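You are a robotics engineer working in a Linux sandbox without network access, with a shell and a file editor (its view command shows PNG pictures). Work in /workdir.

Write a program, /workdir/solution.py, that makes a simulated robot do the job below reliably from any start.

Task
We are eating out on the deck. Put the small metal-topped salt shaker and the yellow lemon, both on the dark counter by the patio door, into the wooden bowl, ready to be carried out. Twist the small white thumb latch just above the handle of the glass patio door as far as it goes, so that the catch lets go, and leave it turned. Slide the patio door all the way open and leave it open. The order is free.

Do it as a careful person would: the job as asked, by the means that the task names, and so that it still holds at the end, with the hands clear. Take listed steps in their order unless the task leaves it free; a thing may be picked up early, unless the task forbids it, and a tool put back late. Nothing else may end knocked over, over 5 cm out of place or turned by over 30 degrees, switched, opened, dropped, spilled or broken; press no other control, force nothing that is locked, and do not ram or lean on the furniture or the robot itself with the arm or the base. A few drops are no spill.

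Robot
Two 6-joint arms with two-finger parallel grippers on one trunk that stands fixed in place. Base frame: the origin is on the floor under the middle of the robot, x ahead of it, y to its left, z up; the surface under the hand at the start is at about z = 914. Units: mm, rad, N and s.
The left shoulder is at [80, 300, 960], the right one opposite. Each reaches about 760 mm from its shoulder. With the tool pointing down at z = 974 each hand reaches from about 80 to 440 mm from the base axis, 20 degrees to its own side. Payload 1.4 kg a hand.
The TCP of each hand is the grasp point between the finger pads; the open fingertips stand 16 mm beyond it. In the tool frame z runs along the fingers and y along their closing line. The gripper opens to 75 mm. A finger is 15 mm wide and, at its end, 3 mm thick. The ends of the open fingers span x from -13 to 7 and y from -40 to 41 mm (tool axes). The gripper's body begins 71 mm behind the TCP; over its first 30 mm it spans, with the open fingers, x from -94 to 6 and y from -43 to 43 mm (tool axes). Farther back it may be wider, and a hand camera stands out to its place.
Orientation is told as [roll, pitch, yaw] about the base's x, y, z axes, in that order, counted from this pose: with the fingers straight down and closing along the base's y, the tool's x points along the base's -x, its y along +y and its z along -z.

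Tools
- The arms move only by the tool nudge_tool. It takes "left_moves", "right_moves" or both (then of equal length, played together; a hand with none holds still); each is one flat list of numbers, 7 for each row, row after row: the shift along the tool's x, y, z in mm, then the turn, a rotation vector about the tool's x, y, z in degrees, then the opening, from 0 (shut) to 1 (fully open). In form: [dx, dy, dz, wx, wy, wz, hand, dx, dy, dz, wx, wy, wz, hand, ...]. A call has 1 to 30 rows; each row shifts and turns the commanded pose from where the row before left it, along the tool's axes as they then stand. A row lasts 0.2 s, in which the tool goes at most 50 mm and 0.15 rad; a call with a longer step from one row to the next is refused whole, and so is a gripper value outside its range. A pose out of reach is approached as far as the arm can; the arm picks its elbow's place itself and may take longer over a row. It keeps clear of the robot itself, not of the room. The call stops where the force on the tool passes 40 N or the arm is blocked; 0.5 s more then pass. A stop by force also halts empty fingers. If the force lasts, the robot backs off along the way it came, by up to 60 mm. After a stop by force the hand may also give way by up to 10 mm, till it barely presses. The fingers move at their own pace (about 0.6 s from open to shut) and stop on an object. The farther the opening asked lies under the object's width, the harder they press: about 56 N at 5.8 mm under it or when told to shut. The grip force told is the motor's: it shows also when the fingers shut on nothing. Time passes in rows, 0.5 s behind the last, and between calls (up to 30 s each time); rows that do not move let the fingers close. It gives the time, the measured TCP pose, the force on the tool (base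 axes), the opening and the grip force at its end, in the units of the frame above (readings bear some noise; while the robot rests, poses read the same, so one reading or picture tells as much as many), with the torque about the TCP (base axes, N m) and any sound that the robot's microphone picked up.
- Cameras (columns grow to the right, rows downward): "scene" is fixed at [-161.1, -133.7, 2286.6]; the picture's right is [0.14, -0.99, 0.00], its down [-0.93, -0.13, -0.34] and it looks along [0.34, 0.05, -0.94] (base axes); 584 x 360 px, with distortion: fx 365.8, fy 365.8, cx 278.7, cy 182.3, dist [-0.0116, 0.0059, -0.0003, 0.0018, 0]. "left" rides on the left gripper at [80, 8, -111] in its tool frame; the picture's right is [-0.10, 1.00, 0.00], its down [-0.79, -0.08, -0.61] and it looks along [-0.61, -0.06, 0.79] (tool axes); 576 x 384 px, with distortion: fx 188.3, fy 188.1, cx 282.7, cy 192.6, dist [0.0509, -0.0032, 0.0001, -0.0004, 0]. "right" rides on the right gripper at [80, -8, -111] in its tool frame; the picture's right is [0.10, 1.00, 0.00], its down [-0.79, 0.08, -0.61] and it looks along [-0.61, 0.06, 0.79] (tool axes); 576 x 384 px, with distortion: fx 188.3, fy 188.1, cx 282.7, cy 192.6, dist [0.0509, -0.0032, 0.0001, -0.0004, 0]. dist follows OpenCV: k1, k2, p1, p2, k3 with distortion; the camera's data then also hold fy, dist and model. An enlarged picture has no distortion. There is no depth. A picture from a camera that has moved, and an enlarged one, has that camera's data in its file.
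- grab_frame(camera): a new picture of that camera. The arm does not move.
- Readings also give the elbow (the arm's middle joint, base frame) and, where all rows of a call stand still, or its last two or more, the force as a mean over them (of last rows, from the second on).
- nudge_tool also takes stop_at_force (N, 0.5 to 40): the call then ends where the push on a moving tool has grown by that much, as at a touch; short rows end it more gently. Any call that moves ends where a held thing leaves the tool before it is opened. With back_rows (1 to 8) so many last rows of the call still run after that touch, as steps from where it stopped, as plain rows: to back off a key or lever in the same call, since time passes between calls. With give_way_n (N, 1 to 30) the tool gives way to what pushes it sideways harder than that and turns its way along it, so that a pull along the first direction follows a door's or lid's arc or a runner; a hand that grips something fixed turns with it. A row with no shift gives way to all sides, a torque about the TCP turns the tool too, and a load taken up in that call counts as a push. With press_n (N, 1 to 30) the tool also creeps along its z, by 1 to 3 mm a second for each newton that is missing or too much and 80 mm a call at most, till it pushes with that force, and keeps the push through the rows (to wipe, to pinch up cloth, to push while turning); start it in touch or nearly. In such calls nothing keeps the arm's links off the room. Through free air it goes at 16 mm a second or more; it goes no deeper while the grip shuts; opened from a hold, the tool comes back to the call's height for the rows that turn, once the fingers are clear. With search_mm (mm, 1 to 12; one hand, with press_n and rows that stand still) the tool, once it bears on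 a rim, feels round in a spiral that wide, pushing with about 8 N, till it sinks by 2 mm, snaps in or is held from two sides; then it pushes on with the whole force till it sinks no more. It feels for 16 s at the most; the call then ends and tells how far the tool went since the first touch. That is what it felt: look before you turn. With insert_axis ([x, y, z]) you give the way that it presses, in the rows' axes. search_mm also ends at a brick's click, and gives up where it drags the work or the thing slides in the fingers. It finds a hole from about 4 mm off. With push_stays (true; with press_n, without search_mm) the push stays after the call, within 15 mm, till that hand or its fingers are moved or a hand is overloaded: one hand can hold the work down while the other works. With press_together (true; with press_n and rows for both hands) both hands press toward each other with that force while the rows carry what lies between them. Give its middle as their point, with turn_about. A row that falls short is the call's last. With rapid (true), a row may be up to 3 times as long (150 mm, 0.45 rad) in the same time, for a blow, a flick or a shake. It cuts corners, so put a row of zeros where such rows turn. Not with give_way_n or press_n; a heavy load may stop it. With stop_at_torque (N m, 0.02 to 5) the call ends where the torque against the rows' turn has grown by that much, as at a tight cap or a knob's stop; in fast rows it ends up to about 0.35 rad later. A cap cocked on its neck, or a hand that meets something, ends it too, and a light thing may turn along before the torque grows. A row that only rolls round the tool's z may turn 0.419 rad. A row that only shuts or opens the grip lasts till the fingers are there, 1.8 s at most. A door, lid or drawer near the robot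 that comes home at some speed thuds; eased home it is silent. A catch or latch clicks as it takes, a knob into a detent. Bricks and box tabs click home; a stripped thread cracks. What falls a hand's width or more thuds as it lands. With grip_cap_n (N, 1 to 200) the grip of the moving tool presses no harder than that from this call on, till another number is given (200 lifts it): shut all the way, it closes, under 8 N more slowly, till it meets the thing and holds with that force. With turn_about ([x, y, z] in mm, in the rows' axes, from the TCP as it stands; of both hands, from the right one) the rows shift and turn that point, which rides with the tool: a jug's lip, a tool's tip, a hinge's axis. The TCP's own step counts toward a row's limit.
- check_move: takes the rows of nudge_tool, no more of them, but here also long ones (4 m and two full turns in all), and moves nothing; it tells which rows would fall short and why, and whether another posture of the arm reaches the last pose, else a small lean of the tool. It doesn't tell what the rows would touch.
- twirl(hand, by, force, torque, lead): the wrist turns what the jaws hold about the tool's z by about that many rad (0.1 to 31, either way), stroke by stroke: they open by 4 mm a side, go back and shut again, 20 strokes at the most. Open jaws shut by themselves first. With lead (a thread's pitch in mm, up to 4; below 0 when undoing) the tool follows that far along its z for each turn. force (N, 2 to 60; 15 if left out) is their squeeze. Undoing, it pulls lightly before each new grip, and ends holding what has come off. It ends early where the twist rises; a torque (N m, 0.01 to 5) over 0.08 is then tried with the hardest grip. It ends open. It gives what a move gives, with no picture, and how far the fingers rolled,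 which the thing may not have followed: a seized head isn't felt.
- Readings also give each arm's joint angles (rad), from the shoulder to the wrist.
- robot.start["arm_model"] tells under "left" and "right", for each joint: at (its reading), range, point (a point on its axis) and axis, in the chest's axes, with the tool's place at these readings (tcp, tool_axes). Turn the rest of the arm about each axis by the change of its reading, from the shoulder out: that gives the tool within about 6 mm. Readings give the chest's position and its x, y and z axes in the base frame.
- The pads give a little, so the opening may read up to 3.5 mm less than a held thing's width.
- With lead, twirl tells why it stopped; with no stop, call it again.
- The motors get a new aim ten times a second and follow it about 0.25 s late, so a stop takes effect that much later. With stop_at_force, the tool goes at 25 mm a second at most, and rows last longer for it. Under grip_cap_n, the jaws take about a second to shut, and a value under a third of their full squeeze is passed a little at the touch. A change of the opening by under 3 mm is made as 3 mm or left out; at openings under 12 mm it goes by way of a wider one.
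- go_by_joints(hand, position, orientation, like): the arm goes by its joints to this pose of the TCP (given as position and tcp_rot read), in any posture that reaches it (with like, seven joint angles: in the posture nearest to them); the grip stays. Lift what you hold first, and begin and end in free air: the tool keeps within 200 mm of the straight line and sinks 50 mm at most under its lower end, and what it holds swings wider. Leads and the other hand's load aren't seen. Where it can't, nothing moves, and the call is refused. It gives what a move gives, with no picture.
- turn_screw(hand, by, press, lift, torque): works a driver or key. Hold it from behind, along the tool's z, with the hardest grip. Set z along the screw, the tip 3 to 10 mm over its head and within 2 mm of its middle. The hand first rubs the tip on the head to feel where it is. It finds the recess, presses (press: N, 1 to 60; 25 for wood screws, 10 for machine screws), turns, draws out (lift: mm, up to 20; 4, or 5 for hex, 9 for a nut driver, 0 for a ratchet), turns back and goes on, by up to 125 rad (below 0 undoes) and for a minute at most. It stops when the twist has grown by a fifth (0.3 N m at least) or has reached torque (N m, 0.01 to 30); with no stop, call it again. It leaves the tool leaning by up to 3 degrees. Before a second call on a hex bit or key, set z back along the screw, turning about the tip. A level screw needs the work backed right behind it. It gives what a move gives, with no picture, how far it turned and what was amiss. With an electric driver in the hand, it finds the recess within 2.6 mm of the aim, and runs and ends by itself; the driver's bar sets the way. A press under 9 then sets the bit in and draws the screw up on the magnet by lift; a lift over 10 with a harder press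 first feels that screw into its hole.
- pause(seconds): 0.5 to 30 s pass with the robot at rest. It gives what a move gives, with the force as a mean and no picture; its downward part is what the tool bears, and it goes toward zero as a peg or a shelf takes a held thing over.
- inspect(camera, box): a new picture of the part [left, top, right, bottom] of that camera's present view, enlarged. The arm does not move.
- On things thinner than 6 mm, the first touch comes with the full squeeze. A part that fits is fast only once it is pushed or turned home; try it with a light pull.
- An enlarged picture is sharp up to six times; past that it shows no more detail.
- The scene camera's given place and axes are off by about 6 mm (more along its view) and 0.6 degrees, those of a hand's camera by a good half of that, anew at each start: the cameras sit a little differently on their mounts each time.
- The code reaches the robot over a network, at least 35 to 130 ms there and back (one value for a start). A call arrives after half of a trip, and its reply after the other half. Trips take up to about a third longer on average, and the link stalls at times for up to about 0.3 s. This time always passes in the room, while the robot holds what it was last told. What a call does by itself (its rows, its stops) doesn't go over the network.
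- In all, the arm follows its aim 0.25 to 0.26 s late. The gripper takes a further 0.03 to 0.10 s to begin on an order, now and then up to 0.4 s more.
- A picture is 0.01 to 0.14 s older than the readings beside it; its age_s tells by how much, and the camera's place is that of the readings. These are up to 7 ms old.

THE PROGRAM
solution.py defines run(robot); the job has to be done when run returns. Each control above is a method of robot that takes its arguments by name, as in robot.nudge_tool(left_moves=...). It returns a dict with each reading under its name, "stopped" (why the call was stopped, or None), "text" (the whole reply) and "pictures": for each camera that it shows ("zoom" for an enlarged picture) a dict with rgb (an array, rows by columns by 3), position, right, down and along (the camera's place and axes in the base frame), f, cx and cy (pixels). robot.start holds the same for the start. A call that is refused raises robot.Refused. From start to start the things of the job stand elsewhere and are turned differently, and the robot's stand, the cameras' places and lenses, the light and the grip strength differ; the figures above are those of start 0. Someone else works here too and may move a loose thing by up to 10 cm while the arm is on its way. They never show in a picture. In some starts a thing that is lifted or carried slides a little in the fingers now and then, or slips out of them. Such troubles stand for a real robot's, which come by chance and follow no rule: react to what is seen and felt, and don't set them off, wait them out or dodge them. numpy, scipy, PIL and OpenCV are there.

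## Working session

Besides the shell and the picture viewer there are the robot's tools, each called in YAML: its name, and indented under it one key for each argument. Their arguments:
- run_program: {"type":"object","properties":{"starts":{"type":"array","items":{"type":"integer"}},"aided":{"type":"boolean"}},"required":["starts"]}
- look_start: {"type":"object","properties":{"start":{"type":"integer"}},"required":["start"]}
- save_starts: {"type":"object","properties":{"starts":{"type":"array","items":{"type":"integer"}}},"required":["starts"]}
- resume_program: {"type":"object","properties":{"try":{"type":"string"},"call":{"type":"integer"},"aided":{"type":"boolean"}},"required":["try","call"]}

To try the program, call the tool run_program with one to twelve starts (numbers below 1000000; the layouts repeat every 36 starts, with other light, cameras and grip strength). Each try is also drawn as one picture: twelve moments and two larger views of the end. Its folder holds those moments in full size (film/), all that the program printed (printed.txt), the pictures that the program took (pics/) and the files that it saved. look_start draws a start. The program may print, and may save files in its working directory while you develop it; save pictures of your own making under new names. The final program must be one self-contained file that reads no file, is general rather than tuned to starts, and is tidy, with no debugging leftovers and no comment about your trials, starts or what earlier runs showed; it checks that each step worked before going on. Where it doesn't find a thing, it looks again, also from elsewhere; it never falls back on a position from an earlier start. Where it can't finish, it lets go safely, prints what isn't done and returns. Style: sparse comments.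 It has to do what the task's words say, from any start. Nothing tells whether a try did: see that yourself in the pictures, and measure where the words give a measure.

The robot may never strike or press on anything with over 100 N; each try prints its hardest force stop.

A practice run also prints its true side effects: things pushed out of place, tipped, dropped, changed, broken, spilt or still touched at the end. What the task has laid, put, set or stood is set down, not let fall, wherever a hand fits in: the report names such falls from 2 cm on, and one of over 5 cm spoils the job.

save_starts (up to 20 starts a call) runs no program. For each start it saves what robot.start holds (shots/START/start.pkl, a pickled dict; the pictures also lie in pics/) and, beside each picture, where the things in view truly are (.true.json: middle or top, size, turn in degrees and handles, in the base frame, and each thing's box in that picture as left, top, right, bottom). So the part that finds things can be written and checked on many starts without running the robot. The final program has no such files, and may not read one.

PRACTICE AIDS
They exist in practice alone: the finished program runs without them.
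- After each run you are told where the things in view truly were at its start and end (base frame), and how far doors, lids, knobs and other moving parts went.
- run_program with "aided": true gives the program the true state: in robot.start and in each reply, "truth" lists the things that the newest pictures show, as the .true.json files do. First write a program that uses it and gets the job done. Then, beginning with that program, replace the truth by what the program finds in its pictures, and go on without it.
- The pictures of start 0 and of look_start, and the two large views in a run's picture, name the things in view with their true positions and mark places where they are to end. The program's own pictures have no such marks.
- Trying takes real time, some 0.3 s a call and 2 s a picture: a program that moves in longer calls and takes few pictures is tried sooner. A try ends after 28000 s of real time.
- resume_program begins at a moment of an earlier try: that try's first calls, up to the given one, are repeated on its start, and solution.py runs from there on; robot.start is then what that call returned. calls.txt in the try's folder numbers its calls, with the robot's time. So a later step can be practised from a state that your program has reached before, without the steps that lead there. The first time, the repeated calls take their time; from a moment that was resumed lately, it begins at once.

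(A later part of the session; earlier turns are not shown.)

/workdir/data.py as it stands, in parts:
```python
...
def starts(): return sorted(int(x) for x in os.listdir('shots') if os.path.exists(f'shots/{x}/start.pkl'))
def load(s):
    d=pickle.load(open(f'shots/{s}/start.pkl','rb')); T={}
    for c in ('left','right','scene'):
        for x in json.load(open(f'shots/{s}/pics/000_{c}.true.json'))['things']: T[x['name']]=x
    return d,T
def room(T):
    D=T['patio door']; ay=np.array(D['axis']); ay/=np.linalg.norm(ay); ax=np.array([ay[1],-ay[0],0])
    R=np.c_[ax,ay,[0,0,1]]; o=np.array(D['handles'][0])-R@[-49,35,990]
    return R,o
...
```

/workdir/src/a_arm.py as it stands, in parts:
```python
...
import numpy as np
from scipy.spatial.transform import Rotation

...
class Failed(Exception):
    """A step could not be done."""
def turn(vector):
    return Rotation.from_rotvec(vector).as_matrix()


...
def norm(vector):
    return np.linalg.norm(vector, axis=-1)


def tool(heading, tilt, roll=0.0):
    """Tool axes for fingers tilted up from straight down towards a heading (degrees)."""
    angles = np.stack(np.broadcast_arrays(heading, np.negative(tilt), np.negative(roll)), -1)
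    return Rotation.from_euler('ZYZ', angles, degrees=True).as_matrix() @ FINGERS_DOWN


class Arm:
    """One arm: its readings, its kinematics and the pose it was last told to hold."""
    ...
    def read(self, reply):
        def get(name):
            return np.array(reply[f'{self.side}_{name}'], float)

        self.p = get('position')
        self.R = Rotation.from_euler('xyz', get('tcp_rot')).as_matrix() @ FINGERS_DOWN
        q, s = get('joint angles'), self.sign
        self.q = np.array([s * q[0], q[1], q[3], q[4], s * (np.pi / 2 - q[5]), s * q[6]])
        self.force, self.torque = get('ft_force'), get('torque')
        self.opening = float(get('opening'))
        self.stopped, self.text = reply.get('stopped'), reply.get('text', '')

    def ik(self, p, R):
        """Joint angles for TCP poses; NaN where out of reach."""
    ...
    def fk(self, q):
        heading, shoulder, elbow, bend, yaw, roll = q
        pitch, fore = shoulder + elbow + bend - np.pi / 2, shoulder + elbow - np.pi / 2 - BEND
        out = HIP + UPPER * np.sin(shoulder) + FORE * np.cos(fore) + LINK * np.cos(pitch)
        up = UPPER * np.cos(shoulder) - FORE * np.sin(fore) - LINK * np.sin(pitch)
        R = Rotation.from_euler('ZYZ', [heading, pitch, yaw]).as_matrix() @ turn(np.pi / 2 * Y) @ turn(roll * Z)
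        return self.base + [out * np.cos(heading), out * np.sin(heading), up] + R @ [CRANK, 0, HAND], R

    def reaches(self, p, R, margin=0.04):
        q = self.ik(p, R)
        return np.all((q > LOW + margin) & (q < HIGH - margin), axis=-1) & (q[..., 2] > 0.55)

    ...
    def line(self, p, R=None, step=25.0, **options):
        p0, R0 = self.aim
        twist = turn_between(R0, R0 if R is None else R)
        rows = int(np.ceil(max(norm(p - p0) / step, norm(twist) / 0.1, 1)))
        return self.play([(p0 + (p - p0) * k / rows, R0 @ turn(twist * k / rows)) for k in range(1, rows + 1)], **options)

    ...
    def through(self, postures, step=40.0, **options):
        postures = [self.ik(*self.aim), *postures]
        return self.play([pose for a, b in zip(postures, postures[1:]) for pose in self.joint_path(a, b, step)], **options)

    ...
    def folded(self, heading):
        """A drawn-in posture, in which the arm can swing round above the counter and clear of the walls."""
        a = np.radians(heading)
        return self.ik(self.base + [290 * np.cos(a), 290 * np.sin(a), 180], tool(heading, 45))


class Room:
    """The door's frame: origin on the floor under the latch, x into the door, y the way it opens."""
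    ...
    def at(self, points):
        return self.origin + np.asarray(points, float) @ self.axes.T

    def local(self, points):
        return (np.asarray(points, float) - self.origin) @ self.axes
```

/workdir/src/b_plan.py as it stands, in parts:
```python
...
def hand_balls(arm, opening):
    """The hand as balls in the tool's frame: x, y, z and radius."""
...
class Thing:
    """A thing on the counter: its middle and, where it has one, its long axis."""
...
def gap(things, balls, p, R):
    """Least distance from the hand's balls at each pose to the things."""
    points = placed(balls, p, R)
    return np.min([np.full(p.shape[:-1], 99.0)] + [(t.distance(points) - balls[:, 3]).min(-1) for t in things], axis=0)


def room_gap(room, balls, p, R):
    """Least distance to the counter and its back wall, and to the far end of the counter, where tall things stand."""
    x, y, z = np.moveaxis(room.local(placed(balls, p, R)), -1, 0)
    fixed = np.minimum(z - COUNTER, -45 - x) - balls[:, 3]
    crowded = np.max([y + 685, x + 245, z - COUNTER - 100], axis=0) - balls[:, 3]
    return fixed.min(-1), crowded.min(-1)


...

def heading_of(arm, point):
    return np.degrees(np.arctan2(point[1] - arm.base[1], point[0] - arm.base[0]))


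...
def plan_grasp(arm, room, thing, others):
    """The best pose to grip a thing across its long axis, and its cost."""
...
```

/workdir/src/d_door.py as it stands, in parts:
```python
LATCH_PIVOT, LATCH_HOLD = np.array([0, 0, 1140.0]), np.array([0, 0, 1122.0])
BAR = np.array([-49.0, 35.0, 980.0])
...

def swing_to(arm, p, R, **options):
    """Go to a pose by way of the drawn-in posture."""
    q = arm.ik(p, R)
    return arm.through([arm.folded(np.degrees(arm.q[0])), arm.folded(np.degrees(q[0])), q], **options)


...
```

View /workdir/v/m.png

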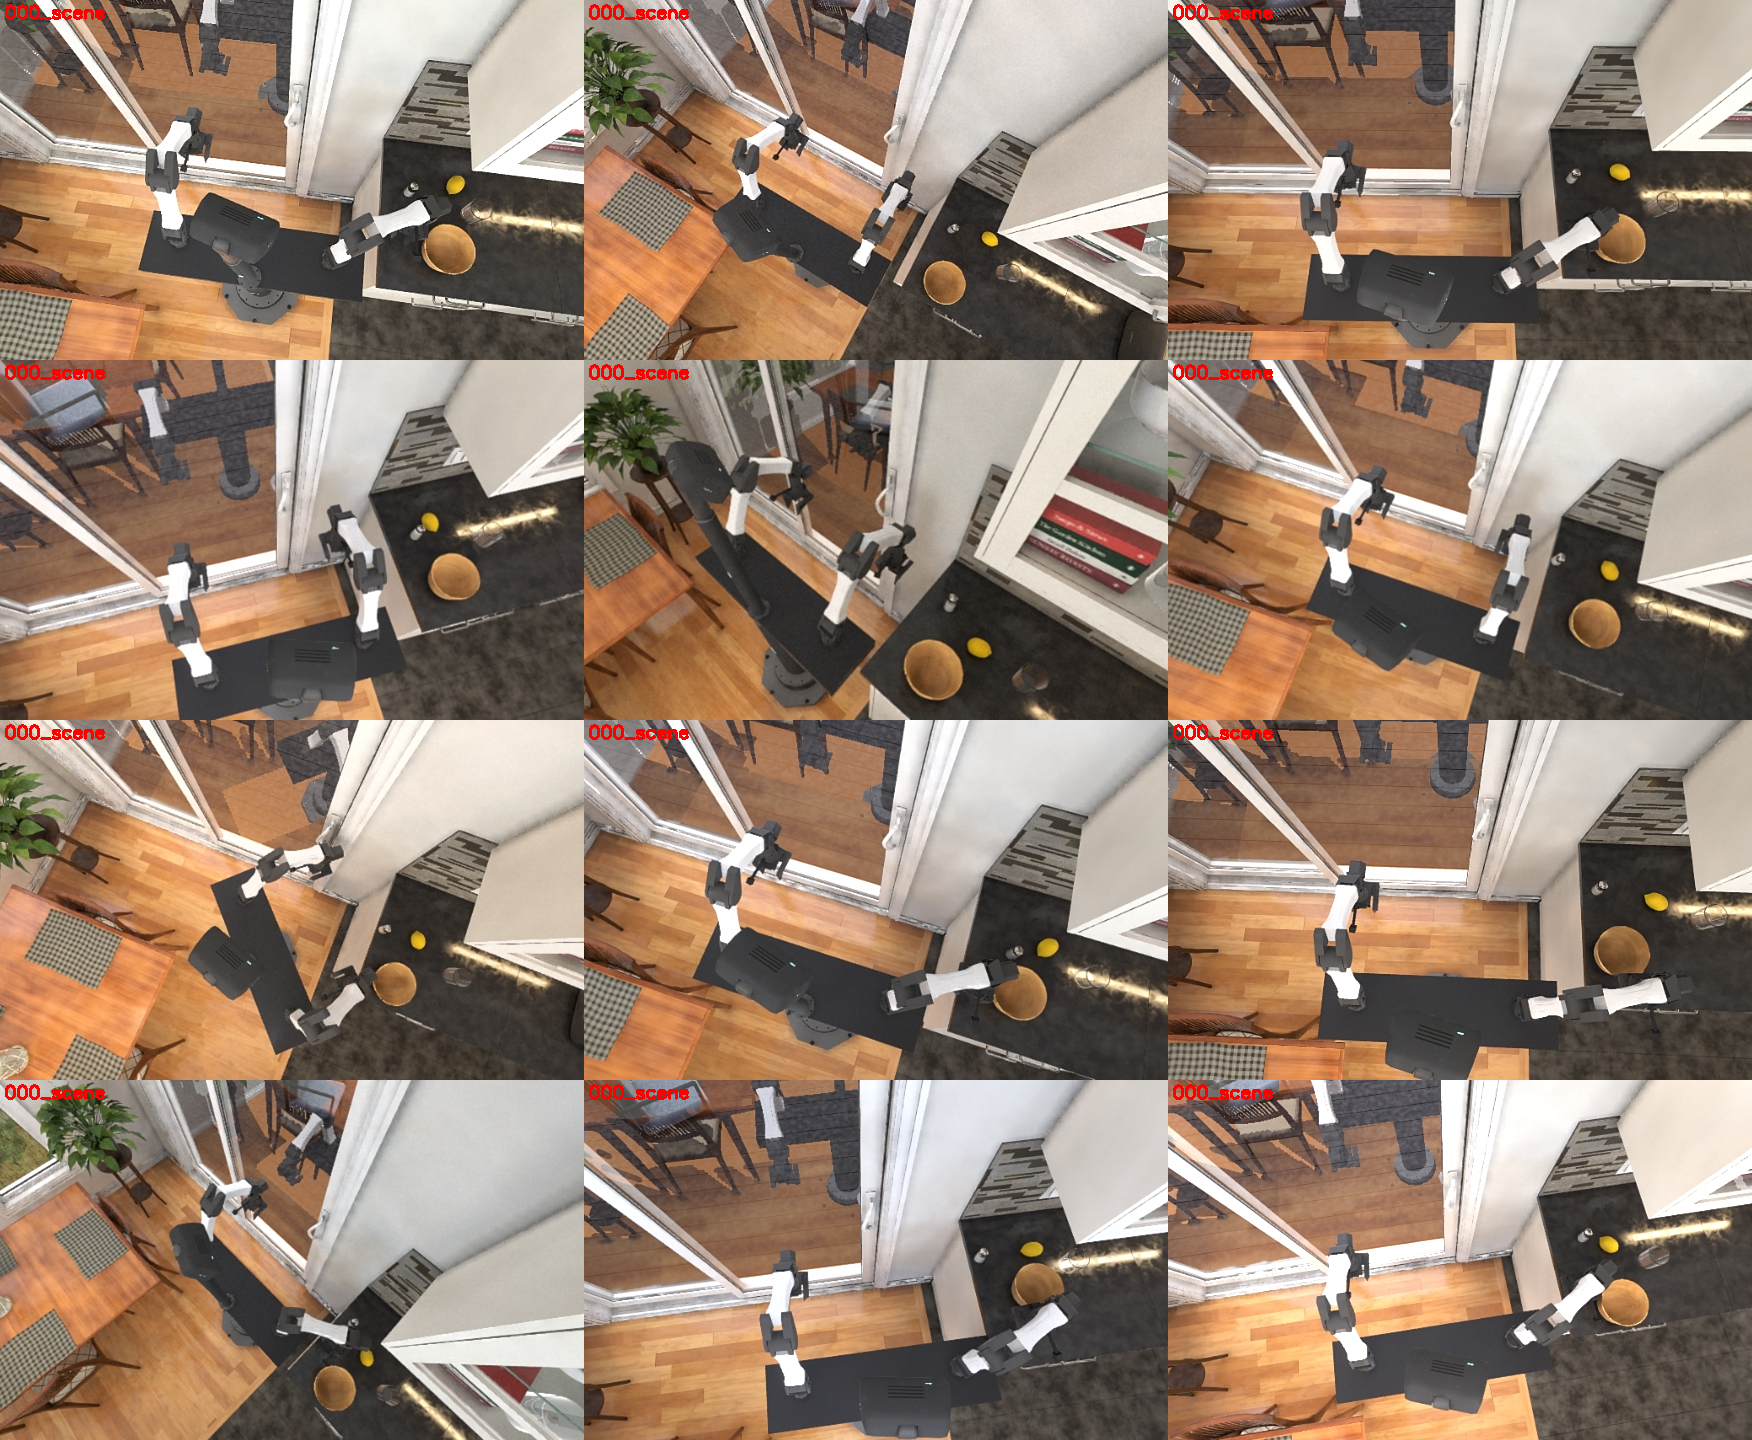

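```bash
cd /workdir; cat > src/c_see.py <<'EOF'


class View:
    """A picture and its camera."""

    def __init__(self, picture):
        self.rgb = np.asarray(picture['rgb'], np.float32)[..., :3]
        self.size = np.array(self.rgb.shape[1::-1])
        self.position = np.array(picture['position'], float)
        self.axes = np.array([picture[name] for name in ('right', 'down', 'along')], float)
        self.focal = np.array([picture['f'], picture.get('fy') or picture['f']], float)
        self.centre = np.array([picture['cx'], picture['cy']], float)
        self.dist = np.array(picture['dist'] if picture.get('dist') is not None else np.zeros(5), float)

    def pixels(self, points):
        """Where points show in the picture; NaN for those behind the camera."""
        seen = (points - self.position) @ self.axes.T
        x, y = np.moveaxis(seen[..., :2] / np.where(seen[..., 2:] > 5, seen[..., 2:], np.nan), -1, 0)
        k1, k2, p1, p2, _ = self.dist
        r2 = np.minimum(x * x + y * y, 6)
        bulge = 1 + k1 * r2 + k2 * r2 * r2
        x, y = x * bulge + 2 * p1 * x * y + p2 * (r2 + 2 * x * x), y * bulge + 2 * p2 * x * y + p1 * (r2 + 2 * y * y)
        return np.stack([x, y], -1) * self.focal + self.centre

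    def ground(self, pixels, height):
        """The points at a height that these pixels show."""
        matrix = np.array([[self.focal[0], 0, self.centre[0]], [0, self.focal[1], self.centre[1]], [0, 0, 1]])
        flat = cv2.undistortPoints(np.array(pixels, float).reshape(-1, 1, 2), matrix, self.dist)[:, 0]
        rays = np.c_[flat, np.ones(len(flat))] @ self.axes
        return self.position + rays * (height - self.position[2]) / rays[:, 2:]


def sample(image, pixels):
    """An image's values at pixels; NaN outside it."""
    spots = np.nan_to_num(pixels, nan=-9)
    return map_coordinates(image, [spots[..., 1], spots[..., 0]], order=1, cval=np.nan)


def climb(score, start, steps, rounds):
    """The best parameters near a start, by ever finer grids."""
    grid = np.stack(np.meshgrid(*[np.arange(-2, 3)] * len(start)), -1).reshape(-1, len(start))
    for fineness in 0.6 ** np.arange(rounds):
        tries = start + grid * steps * fineness
        scores = score(tries)
        start = tries[np.argmax(scores)]
    return start, scores.max()


# Edges of the room, in the door's frame: two ends and the direction of the whiter side.
ROOM_EDGES = [
    ((10, 36, 200), (10, 36, 880), -Y), ((10, 36, 1100), (10, 36, 1700), -Y),
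    ((-28, -280, 0), (-28, 700, 0), X),
    ((-620, -374, 914), (-330, -374, 914), Y), ((-330, -374, 914), (-40, -374, 914), Y),
    ((-27, -400, 914), (-27, -750, 914), Z),
    ((-20, -385, 930), (-20, -385, 1380), Y),
    ((10, 60, 110), (10, 650, 110), -Z),
]


def find_room(view):
    """The door's frame, from the scene camera's picture."""
    white = view.rgb.min(-1)
    white /= np.percentile(white, 88)
    spots = np.concatenate([np.linspace(a, b, 14) for a, b, _ in ROOM_EDGES])
    whiter = np.repeat([side for *_, side in ROOM_EDGES], 14, axis=0)

    def scorer(reach, blur):
        image = cv2.GaussianBlur(white, (0, 0), blur)

        def score(poses):
            axes = Rotation.from_euler('z', poses[:, 2:], degrees=True).as_matrix()
            light, dark = [sample(image, view.pixels(np.einsum('pij,nj->pni', axes, spots + way * reach * whiter)
                                                     + poses[:, None] * [1, 1, 0])) for way in (1, -1)]
            return np.nan_to_num(np.clip(light - dark, -0.3, 0.3)).mean(-1) / 0.3
        return score

    poses = np.stack(np.meshgrid(np.arange(300, 950, 30.0), np.arange(-600, 700, 30.0), np.arange(-70, 71, 4.0)), -1).reshape(-1, 3)
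    rough = np.concatenate([scorer(28, 2.0)(part) for part in np.array_split(poses, 20)])
    fits = [climb(scorer(18, 1.4), pose, [12, 12, 1.5], 2)[0] for pose in poses[np.argsort(-rough)[:12]]]
    pose, score = max((climb(scorer(8, 0.8), pose, [5, 5, 0.6], 4) for pose in fits), key=lambda fit: fit[1])
    return Room(*pose), score
EOF
sed -i 's/^from scipy.spatial.transform import Rotation/from scipy.ndimage import map_coordinates\nfrom scipy.spatial.transform import Rotation/' src/a_arm.py
cat > t3.py <<'EOF'
import time
exec(open('src/a_arm.py').read()+open('src/b_plan.py').read()+open('src/c_see.py').read())
import data
E=[]; off=[]
for s in data.starts():
    d,T=data.load(s); Rm,o=data.room(T); true=Room(o[0],o[1],np.degrees(np.arctan2(Rm[1,0],Rm[0,0])))
    v=View(d['pictures']['scene']); t0=time.time(); r,sc=find_room(v)
    e=np.r_[true.local(r.origin)[:2], r.heading-true.heading]; E.append(e)
    print(s, e.round(1), round(sc,2), '%.1fs'%(time.time()-t0), end=' | ' if len(E)%3 else '\n')
    w=v.rgb.min(-1); w=cv2.GaussianBlur(w/np.percentile(w,88),(0,0),.8); row=[]
    for a,b,side in ROOM_EDGES:
        ds=np.arange(-50,51,2.); P=np.linspace(a,b,30)[None]+ds[:,None,None]*side
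        c=np.nanmean(np.clip(sample(w,v.pixels(r.at(P+8*side)))-sample(w,v.pixels(r.at(P-8*side))),-.6,.6),1); row.append(np.nan_to_num(c))
    off.append(row)
print(); print(np.mean(E,0),np.std(E,0)); off=np.mean(off,0); print(ds[off.argmax(1)], off.max(1))
EOF
python3 t3.py 2>&1 | grep -v -i warn
```

```text
0 [-2.   5.5 -0.3] 0.67 1.3s | 1 [16.   9.  -0.5] 0.6 1.3s | 2 [ 2.9  0.3 -0.2] 0.61 1.3s
3 [-0.7 13.7  0.1] 0.67 1.3s | 4 [18.  -2.   0.7] 0.69 1.3s | 5 [-8.1 13.1 -0.5] 0.61 1.4s
8 [ 31.2 -13.   -0.5] 0.7 1.3s | 9 [-2.   6.1  0. ] 0.68 1.3s | 10 [-15.2  -0.9   0.9] 0.51 1.3s
11 [6.5 3.8 0.8] 0.67 1.4s | 12 [-0.6 -7.7 -0.2] 0.6 1.4s | 13 [44.9 -1.4 -1. ] 0.73 1.3s
14 [-9.3 -3.9 -0.7] 0.62 1.4s | 17 [ 19.1 -10.2  -0.4] 0.56 1.4s | 18 [21.1 17.3 -1.3] 0.48 1.4s
19 [  9.1 -10.   -0.6] 0.68 1.5s | 21 [15.1  9.2 -1. ] 0.66 1.5s | 22 [ 59.5 -17.2  -2.4] 0.6 1.5s
24 [10.2 10.4 -0.7] 0.67 1.5s | 25 [  8.2 -13.3  -0.6] 0.69 1.4s | 26 [ 3.6 -8.4  1.3] 0.51 1.4s
27 [-21.7  36.8   0.2] 0.64 1.4s | 28 [0.8 9.  1.1] 0.54 1.4s | 29 [ 6.8  4.  -0.1] 0.63 1.4s
30 [-4.2 13.4  0.5] 0.67 1.4s | 31 [-6.1 -1.   0. ] 0.62 1.4s | 33 [22.8  5.  -0.6] 0.43 1.4s
35 [14.6 20.5 -0.4] 0.66 1.5s | 36 [25.  -1.6 -1.5] 0.67 1.6s | 37 [  7.3 -28.2  -0.4] 0.45 1.5s
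38 [-2.2  7.  -0.5] 0.66 1.5s | 52 [ 6.9  5.3 -0.7] 0.69 1.6s | 53 [-7.9 -0.6 -0.5] 0.5 1.5s
89 [-3.  18.6  0.5] 0.53 1.5s | 125 [3.5 9.2 0.3] 0.55 1.6s | 
[ 7.72  2.79 -0.26] [15.94 12.1   0.74]
[  2.   2.  -8.   0.  -2.  -2.   4. -12.] [0.25 0.51 0.19 0.27 0.37 0.17 0.39 0.07]
```

```bash
cd /workdir; cat > t4.py <<'EOF'
import sys
exec(open('src/a_arm.py').read()+open('src/b_plan.py').read()+open('src/c_see.py').read())
import data
ims=[]
for s in map(int,sys.argv[1:]):
    d,T=data.load(s); Rm,o=data.room(T); true=Room(o[0],o[1],np.degrees(np.arctan2(Rm[1,0],Rm[0,0])))
    v=View(d['pictures']['scene']); r,sc=find_room(v)
    im=cv2.resize(v.rgb[:,:,::-1].astype(np.uint8),None,fx=1.6,fy=1.6,interpolation=cv2.INTER_CUBIC)
    for room,col in ((true,(0,255,0)),(r,(0,0,255))):
        for a,b,_ in ROOM_EDGES:
            for u in v.pixels(room.at(np.linspace(a,b,10))):
                if np.isfinite(u).all(): cv2.circle(im,tuple(((u+.5)*1.6-.5).round().astype(int)),1,col,-1)
    ims.append(im)
cv2.imwrite('v/m.png',np.vstack([np.hstack(ims[:2]),np.hstack(ims[2:])]))
EOF
python3 t4.py 22 13 27 8
```

```text
(no output)
```

View /workdir/v/m.png

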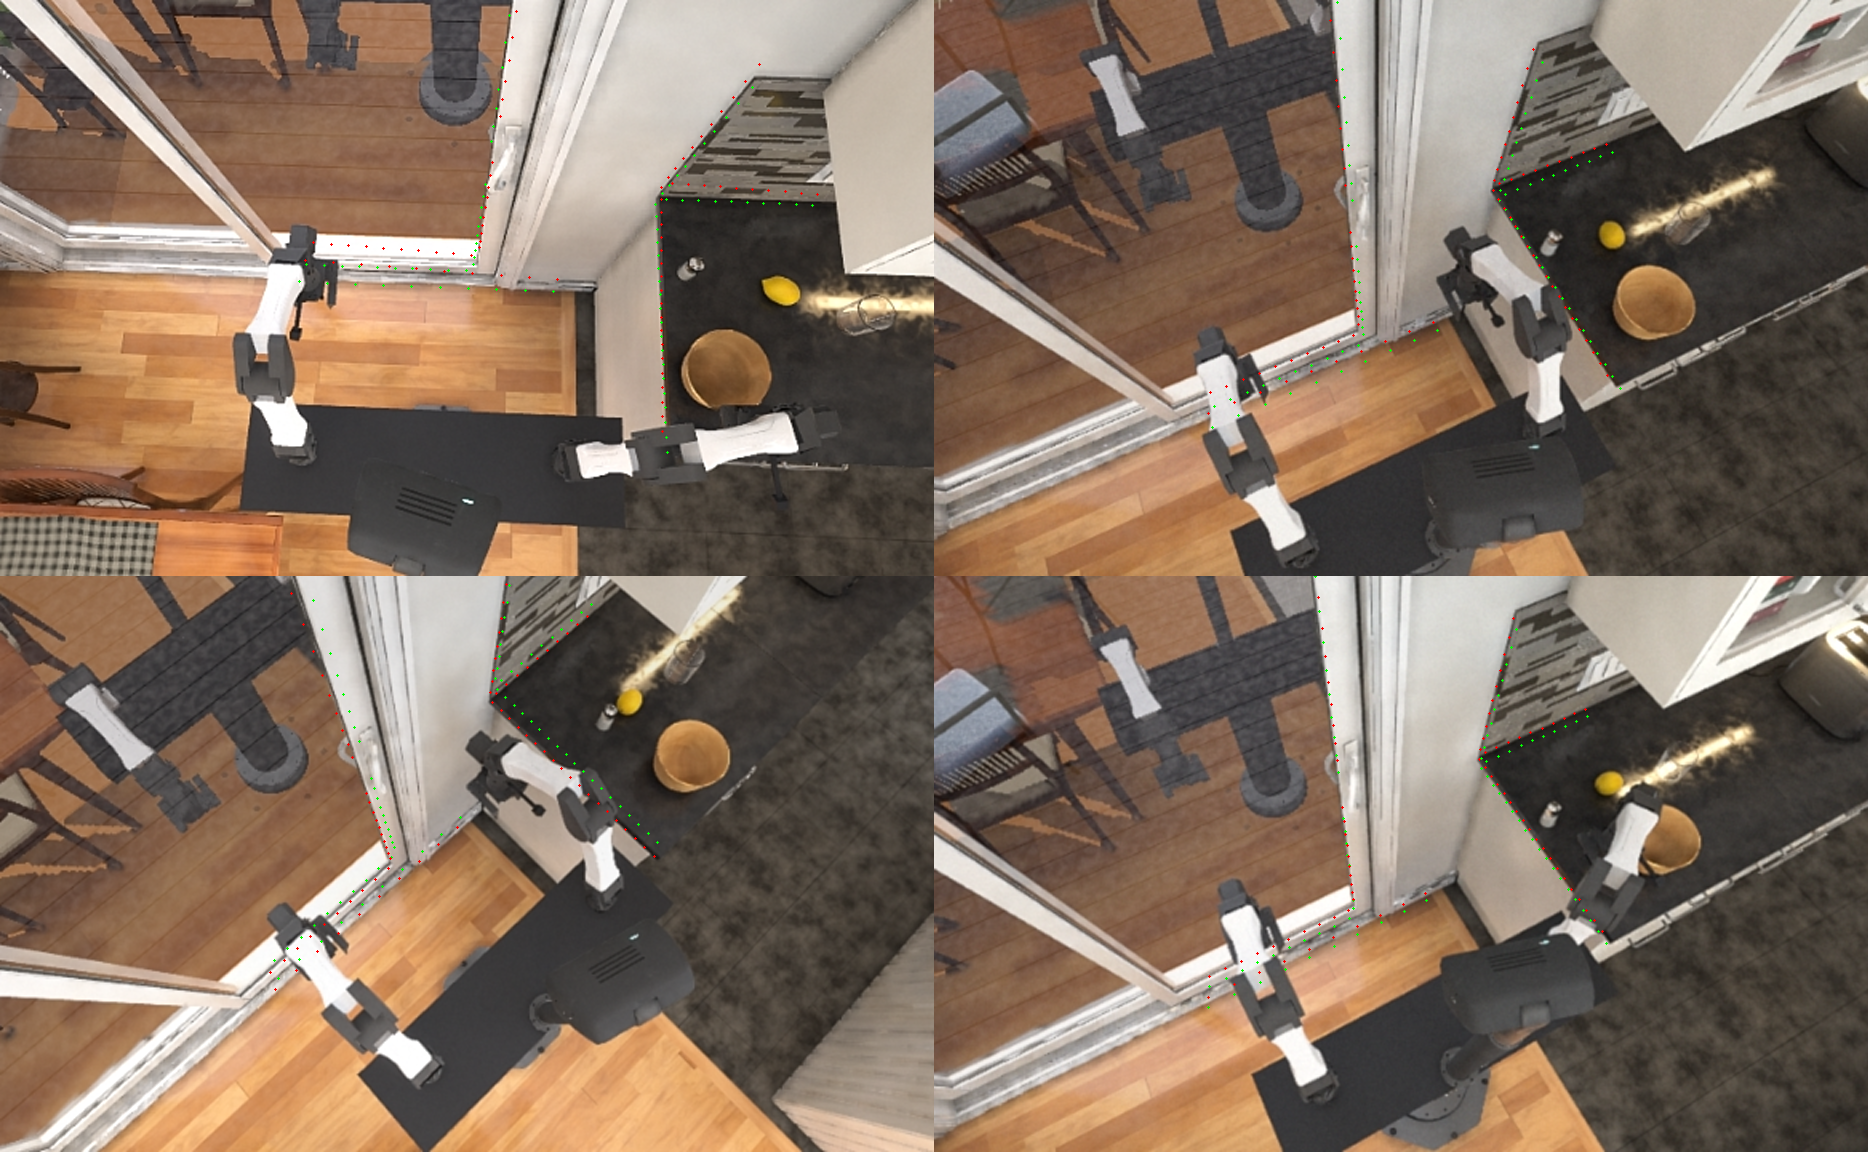

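```bash
cd /workdir; cat > t5.py <<'EOF'
exec(open('src/a_arm.py').read()+open('src/b_plan.py').read()+open('src/c_see.py').read())
import data,warnings; warnings.simplefilter('ignore')
edges=[((25,60,0),(25,650,0),-Z,np.arange(-400,0,4.)),((0,-280,0),(0,700,0),X,np.arange(-120,60,3.)),((-20,-400,1400),(-20,-500,1400),Z,np.arange(-100,100,3.)),((-27,-400,914),(-27,-750,914),X,np.arange(-60,60,2.)),
((10,700,300),(10,700,1500),Y,np.arange(-80,80,3.)),((10,36,300),(10,36,1500),-Y,np.arange(-40,40,2.)),((-620,-374,914),(-40,-374,914),Y,np.arange(-40,40,2.)),((-20,-385,930),(-20,-385,1380),Y,np.arange(-40,40,2.))]
acc=[[] for e in edges]
for s in data.starts():
    d,T=data.load(s); Rm,o=data.room(T); r=Room(o[0],o[1],np.degrees(np.arctan2(Rm[1,0],Rm[0,0])))
    v=View(d['pictures']['scene'])
    w=v.rgb.min(-1); w=cv2.GaussianBlur(w/np.percentile(w,88),(0,0),.8)
    for (a,b,side,ds),A in zip(edges,acc):
        P=np.linspace(a,b,30)[None]+ds[:,None,None]*side
        A.append(np.nanmean(sample(w,v.pixels(r.at(P))),1))
for (a,b,side,ds),A in zip(edges,acc):
    m=np.nanmean(A,0); g=np.gradient(np.array(A),axis=1); pk=ds[np.nan_to_num(g).argmax(1)]
    print(a,side,'median',np.median(pk),'mad',np.median(abs(pk-np.median(pk)))); print('  ',' '.join(f'{d:.0f}:{x:.2f}' for d,x in list(zip(ds,m))[::max(len(ds)//20,1)]))
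EOF
python3 t5.py
```

```text
(25, 60, 0) [-0. -0. -1.] median -340.0 mad 56.0
   -400:0.66 -380:0.74 -360:0.82 -340:0.89 -320:0.95 -300:0.98 -280:1.00 -260:1.01 -240:1.04 -220:1.05 -200:1.03 -180:0.99 -160:0.94 -140:0.89 -120:0.88 -100:0.87 -80:0.87 -60:0.87 -40:0.84 -20:0.80
(0, -280, 0) [1. 0. 0.] median -24.0 mad 12.0
   -120:0.54 -111:0.54 -102:0.54 -93:0.54 -84:0.54 -75:0.53 -66:0.52 -57:0.52 -48:0.53 -39:0.57 -30:0.63 -21:0.68 -12:0.71 -3:0.72 6:0.72 15:0.73 24:0.74 33:0.78 42:0.81 51:0.83
(-20, -400, 1400) [0. 0. 1.] median 5.0 mad 9.0
   -100:0.52 -91:0.52 -82:0.48 -73:0.44 -64:0.41 -55:0.40 -46:0.38 -37:0.42 -28:0.48 -19:0.52 -10:0.52 -1:0.55 8:0.66 17:0.76 26:0.81 35:0.84 44:0.87 53:0.88 62:0.88 71:0.89 80:0.89 89:0.89 98:0.90
(-27, -400, 914) [1. 0. 0.] median 2.0 mad 8.0
   -60:0.24 -54:0.24 -48:0.23 -42:0.23 -36:0.22 -30:0.22 -24:0.21 -18:0.22 -12:0.24 -6:0.27 0:0.33 6:0.39 12:0.44 18:0.47 24:0.49 30:0.51 36:0.53 42:0.55 48:0.56 54:0.56
(10, 700, 300) [0. 1. 0.] median 67.0 mad 9.0
   -80:0.46 -74:0.46 -68:0.46 -62:0.47 -56:0.47 -50:0.47 -44:0.48 -38:0.48 -32:0.49 -26:0.51 -20:0.52 -14:0.53 -8:0.54 -2:0.56 4:0.57 10:0.59 16:0.62 22:0.64 28:0.65 34:0.66 40:0.66 46:0.64 52:0.60 58:0.61 64:0.67 70:0.75 76:0.84
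(10, 36, 300) [-0. -1. -0.] median -2.0 mad 6.0
   -40:0.50 -36:0.50 -32:0.50 -28:0.51 -24:0.51 -20:0.53 -16:0.54 -12:0.57 -8:0.62 -4:0.69 0:0.78 4:0.85 8:0.91 12:0.95 16:0.97 20:0.97 24:0.97 28:0.97 32:0.96 36:0.95
(-620, -374, 914) [0. 1. 0.] median 2.0 mad 8.0
   -40:0.27 -36:0.28 -32:0.28 -28:0.28 -24:0.29 -20:0.29 -16:0.30 -12:0.33 -8:0.36 -4:0.41 0:0.46 4:0.50 8:0.55 12:0.59 16:0.63 20:0.65 24:0.66 28:0.66 32:0.67 36:0.67
(-20, -385, 930) [0. 1. 0.] median 10.0 mad 8.0
   -40:0.49 -36:0.49 -32:0.50 -28:0.50 -24:0.50 -20:0.50 -16:0.50 -12:0.50 -8:0.51 -4:0.53 0:0.56 4:0.59 8:0.65 12:0.72 16:0.79 20:0.86 24:0.89 28:0.92 32:0.94 36:0.95
```

```bash
cd /workdir; python3 - <<'EOF'
s=open('src/c_see.py').read()
i=s.index('# Edges of the room')
s=s[:i]+'''# Edges in the door's frame: two ends, the side that is whiter (or, on the wooden floor, redder).
WHITE_EDGES = [((10, 38, 200), (10, 38, 880), -Y), ((10, 38, 1100), (10, 38, 1700), -Y),
               ((-620, -372, 914), (-330, -372, 914), Y), ((-330, -372, 914), (-40, -372, 914), Y),
               ((-25, -400, 914), (-25, -750, 914), Z), ((-20, -376, 930), (-20, -376, 1380), Y),
               ((-20, -390, 1403), (-20, -500, 1403), Z)]
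FLOOR_EDGES = [((-30, -300, 0), (-30, 700, 0), -X), ((-1100, -345, 0), (-60, -345, 0), Y)]


def find_room(view):
    """The door's frame, from the scene camera's picture."""
    white = view.rgb.min(-1) / np.percentile(view.rgb.min(-1), 88)
    red = (view.rgb[..., 0] - view.rgb[..., 2]) / (view.rgb[..., 0] + 40)

    def scorer(reach, blur):
        def score(poses):
            axes = Rotation.from_euler('z', poses[:, 2:], degrees=True).as_matrix()
            steps = []
            for image, spots, sides in layers:
                more, less = [sample(image, view.pixels(np.einsum('pij,nj->pni', axes, spots + way * reach * sides)
                                                        + poses[:, None] * [1, 1, 0])) for way in (1, -1)]
                steps.append(np.nan_to_num(np.clip((more - less) / 0.3, -1, 1)))
            return np.hstack(steps).mean(-1)

        layers = [(cv2.GaussianBlur(image, (0, 0), blur), np.concatenate([np.linspace(a, b, 14) for a, b, _ in edges]),
                   np.repeat([side for *_, side in edges], 14, axis=0))
                  for image, edges in ((white, WHITE_EDGES), (red, FLOOR_EDGES))]
        return score

    poses = np.stack(np.meshgrid(np.arange(300, 950, 30.0), np.arange(-600, 700, 30.0), np.arange(-70, 71, 4.0)), -1).reshape(-1, 3)
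    rough = np.concatenate([scorer(28, 2.0)(part) for part in np.array_split(poses, 20)])
    fits = [climb(scorer(18, 1.4), pose, [12, 12, 1.5], 2)[0] for pose in poses[np.argsort(-rough)[:12]]]
    pose, score = max((climb(scorer(8, 0.8), pose, [5, 5, 0.6], 4) for pose in fits), key=lambda fit: fit[1])
    return Room(*pose), score
'''
open('src/c_see.py','w').write(s)
t=open('t3.py').read(); t=t[:t.index('    w=v.rgb')]+"print(); print(np.mean(E,0),np.std(E,0))\n"; open('t3.py','w').write(t)
EOF
python3 t3.py
```

```text
0 [-7.7  2.   0. ] 0.72 1.5s | 1 [ 9.4  4.  -0.3] 0.68 1.6s | 2 [-4.  -5.3  0.2] 0.71 1.6s
3 [-5.2  6.8  0.4] 0.74 1.6s | 4 [ 0.3 -9.  -0.5] 0.75 1.7s | 5 [-12.2   6.8  -0.1] 0.69 1.7s
8 [ 26.1 -13.4   0. ] 0.73 1.6s | 9 [-1.7 -1.  -0.1] 0.77 1.6s | 10 [-11.6  -5.5   0.6] 0.53 1.6s
11 [-13.4  -4.8  -0.1] 0.64 1.6s | 12 [ -2.9 -10.8   0.2] 0.66 1.6s | 13 [36.7 -1.8 -0.4] 0.78 1.6s
14 [-14.2  -9.5  -0.3] 0.65 1.6s | 17 [ 16.9 -13.6  -0.3] 0.62 1.6s | 18 [ 5.4 -2.3  0. ] 0.46 1.7s
19 [  7.2 -14.9  -0.3] 0.69 1.6s | 21 [ 9.8  9.2 -0.7] 0.71 1.6s | 22 [11.7 -6.8 -0.4] 0.7 1.6s
24 [ 7.5  2.6 -0.5] 0.71 1.6s | 25 [  5.1 -15.   -0.6] 0.62 1.6s | 26 [ -9.5 -15.    0.8] 0.59 1.6s
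27 [-26.9  34.1   0.4] 0.61 1.6s | 28 [8.6 4.4 0.6] 0.66 1.6s | 29 [ 6.5 -3.8 -0.2] 0.7 1.6s
30 [-7.3  9.5  0.7] 0.71 1.6s | 31 [-1.6 -9.3 -0. ] 0.67 1.5s | 33 [ 5.6 -8.8  0.6] 0.39 1.6s
35 [ 8.7 18.8  0. ] 0.74 1.6s | 36 [20.4 -3.5 -0.9] 0.74 1.6s | 37 [  6.2 -29.4  -0.3] 0.45 1.6s
38 [-7.9  5.  -0.1] 0.64 1.6s | 52 [ 2.   2.5 -0.5] 0.67 1.5s | 53 [-7.3 -4.7 -0.3] 0.51 1.5s
89 [-2.3 11.5  0.6] 0.59 1.5s | 125 [3.7 6.4 0.3] 0.59 1.6s | 
[ 1.77 -1.84 -0.04] [12.13 11.28  0.43]
```

```bash
cd /workdir; cat >> src/b_plan.py <<'EOF'


def route(arm, room, things, p, R, load=None, **options):
    """Go to a pose by the joints, over the things and clear of the walls, by the simplest way that is free."""
    balls = hand_balls(arm, arm.grip)
    if load is not None:
        balls = np.vstack([balls, load.balls()])
    start, goal = arm.ik(*arm.aim), arm.ik(p, R)
    if not np.isfinite(goal).all():
        raise Failed('a pose is out of reach')
    up = np.array([0, -0.22, 0, 0, 0, 0])
    drawn_in = [arm.folded(np.degrees(q[0])) for q in (start, goal)]
    ways = [[], [start + up], [goal + up], [start + up, goal + up], [start + 2 * up, goal + 2 * up], drawn_in,
            [start + up, *drawn_in, goal + up]]

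    def room_left(way):
        stops = np.array([start, *way, goal])
        qs = np.concatenate([np.linspace(a, b, 13)[1:] for a, b in zip(stops, stops[1:])])[:-1]
        p, R = map(np.array, zip(*map(arm.fk, qs)))
        free = np.min([gap(things, balls, p, R), *room_gap(room, balls, p, R)], axis=0)
        wanted = np.minimum(30, ends + 0.15 * np.minimum(norm(p - arm.aim[0]), norm(p - arm.fk(goal)[0])))
        return min((free - wanted).min(), -4)

    p, R = map(np.array, zip(arm.aim, (p, R)))
    ends = np.min([gap(things, balls, p, R), *room_gap(room, balls, p, R)])
    return arm.through([*max(ways, key=room_left), goal], **options)
EOF
cat > src/x14.py <<'EOF'


np.set_printoptions(suppress=True, precision=1, linewidth=200)
import pickle
def log(*a): pass
def run(robot):
    T = {t['name']: t for t in robot.start['truth']}
    D = T['patio door']; ay = np.array(D['axis']); h = np.degrees(np.arctan2(-ay[0], ay[1]))
    o = np.array(D['handles'][0]) - turn(np.radians(h) * Z) @ [-49, 35, 990]
    room = Room(o[0], o[1], h)
    left, right = Arm(robot, 'left'), Arm(robot, 'right')
    shots = []
    def snap(tag, cam, box=None):
        r = robot.inspect(camera=cam, box=box) if box else robot.grab_frame(camera=cam)
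        pic = dict(r['pictures']['zoom' if box else cam]); pic['tag'] = tag
        if cam != 'scene': a = left if cam == 'left' else right; pic['hand'] = (a.p, a.R, a.q, a.opening)
        for t in r.get('truth', []): T[t['name']] = t
        pic['truth'] = dict(T); shots.append(pic); return View(pic)
    def zoom(tag, cam, view, pts):
        u = view.pixels(np.array(pts)); lo, hi = np.maximum(np.nanmin(u, 0), 0), np.minimum(np.nanmax(u, 0), view.size)
        return snap(tag, cam, [int(lo[0]), int(lo[1]), int(hi[0]), int(hi[1])])
    rng = np.random.default_rng(int(o[0] + T['lemon']['centre'][0]))
    for arm in (right, left):
        az = np.degrees(arm.q[0])
        arm.line(arm.p + [0, 0, 1080 - arm.p[2]], tool(az, 35, np.degrees(arm.q[5])))
        arm.through([arm.folded(az), arm.folded(h + (10 if arm is right else 20))])
    v = snap('scene', 'scene')
    zoom('counter', 'scene', v, room.at([[x, y, z] for x in (-640, -100) for y in (-370, -800) for z in (914, 1030)]))
    a = np.radians(T['lemon']['yaw'])
    th = dict(lemon=Thing('lemon', T['lemon']['centre'], [np.cos(a), np.sin(a), 0]), shaker=Thing('shaker', T['salt shaker']['centre']), bowl=Thing('bowl', T['wooden bowl']['centre']))
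    for n in ('shaker', 'lemon'):
        p, R, cost = plan_grasp(right, room, th[n], [v for k, v in th.items() if k != n])
        for back in (140, 75):
            q = p - back * R[:, 2]
            if not right.reaches(q, R): print(n, back, 'unreachable'); continue
            if back == 140: route(right, room, list(th.values()), q, R)
            else: right.line(q)
            v = snap(f'{n}{back}', 'right')
            zoom(f'{n}{back}z', 'right', v, th[n].middle + np.array([[x, y, z] for x in (-55, 55) for y in (-55, 55) for z in (-45, 45)]))
        right.line(p - 140 * R[:, 2])
    hd = heading_of(right, th['bowl'].middle)
    route(right, room, list(th.values()), th['bowl'].middle + [0, 0, 130], tool(hd, 30))
    snap('bowl', 'right')
    arm = right if right.reaches(room.at(LATCH_HOLD), tool(room.heading, 90)) else left
    for arm, hold, tag in ((arm, LATCH_HOLD, 'latch'), (left, BAR, 'bar')):
        R = tool(h, 90); e = rng.uniform(-25, 25, 3) * [1, 1, 0]
        swing_to(arm, room.at(hold + e - 130 * X), R); snap(tag + '130', arm.side)
        arm.line(room.at(hold + e * .2 - 60 * X)); snap(tag + '60', arm.side)
        arm.line(room.at(hold - 130 * X)); arm.through([arm.folded(np.degrees(arm.q[0]))])
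    pickle.dump(dict(room=(o[0], o[1], h), shots=shots), open('shots.pkl', 'wb'))
EOF
python3 - <<'EOF'
s=open('/workdir/src/d_door.py').read()
i=s.index('def heading_of'); j=s.index('def swing_to')
open('/workdir/src/d_door.py','w').write(s[:i]+s[j:])
EOF
cat src/a_arm.py src/b_plan.py src/c_see.py src/d_door.py src/x14.py > solution.py
```

```text
(no output)
```

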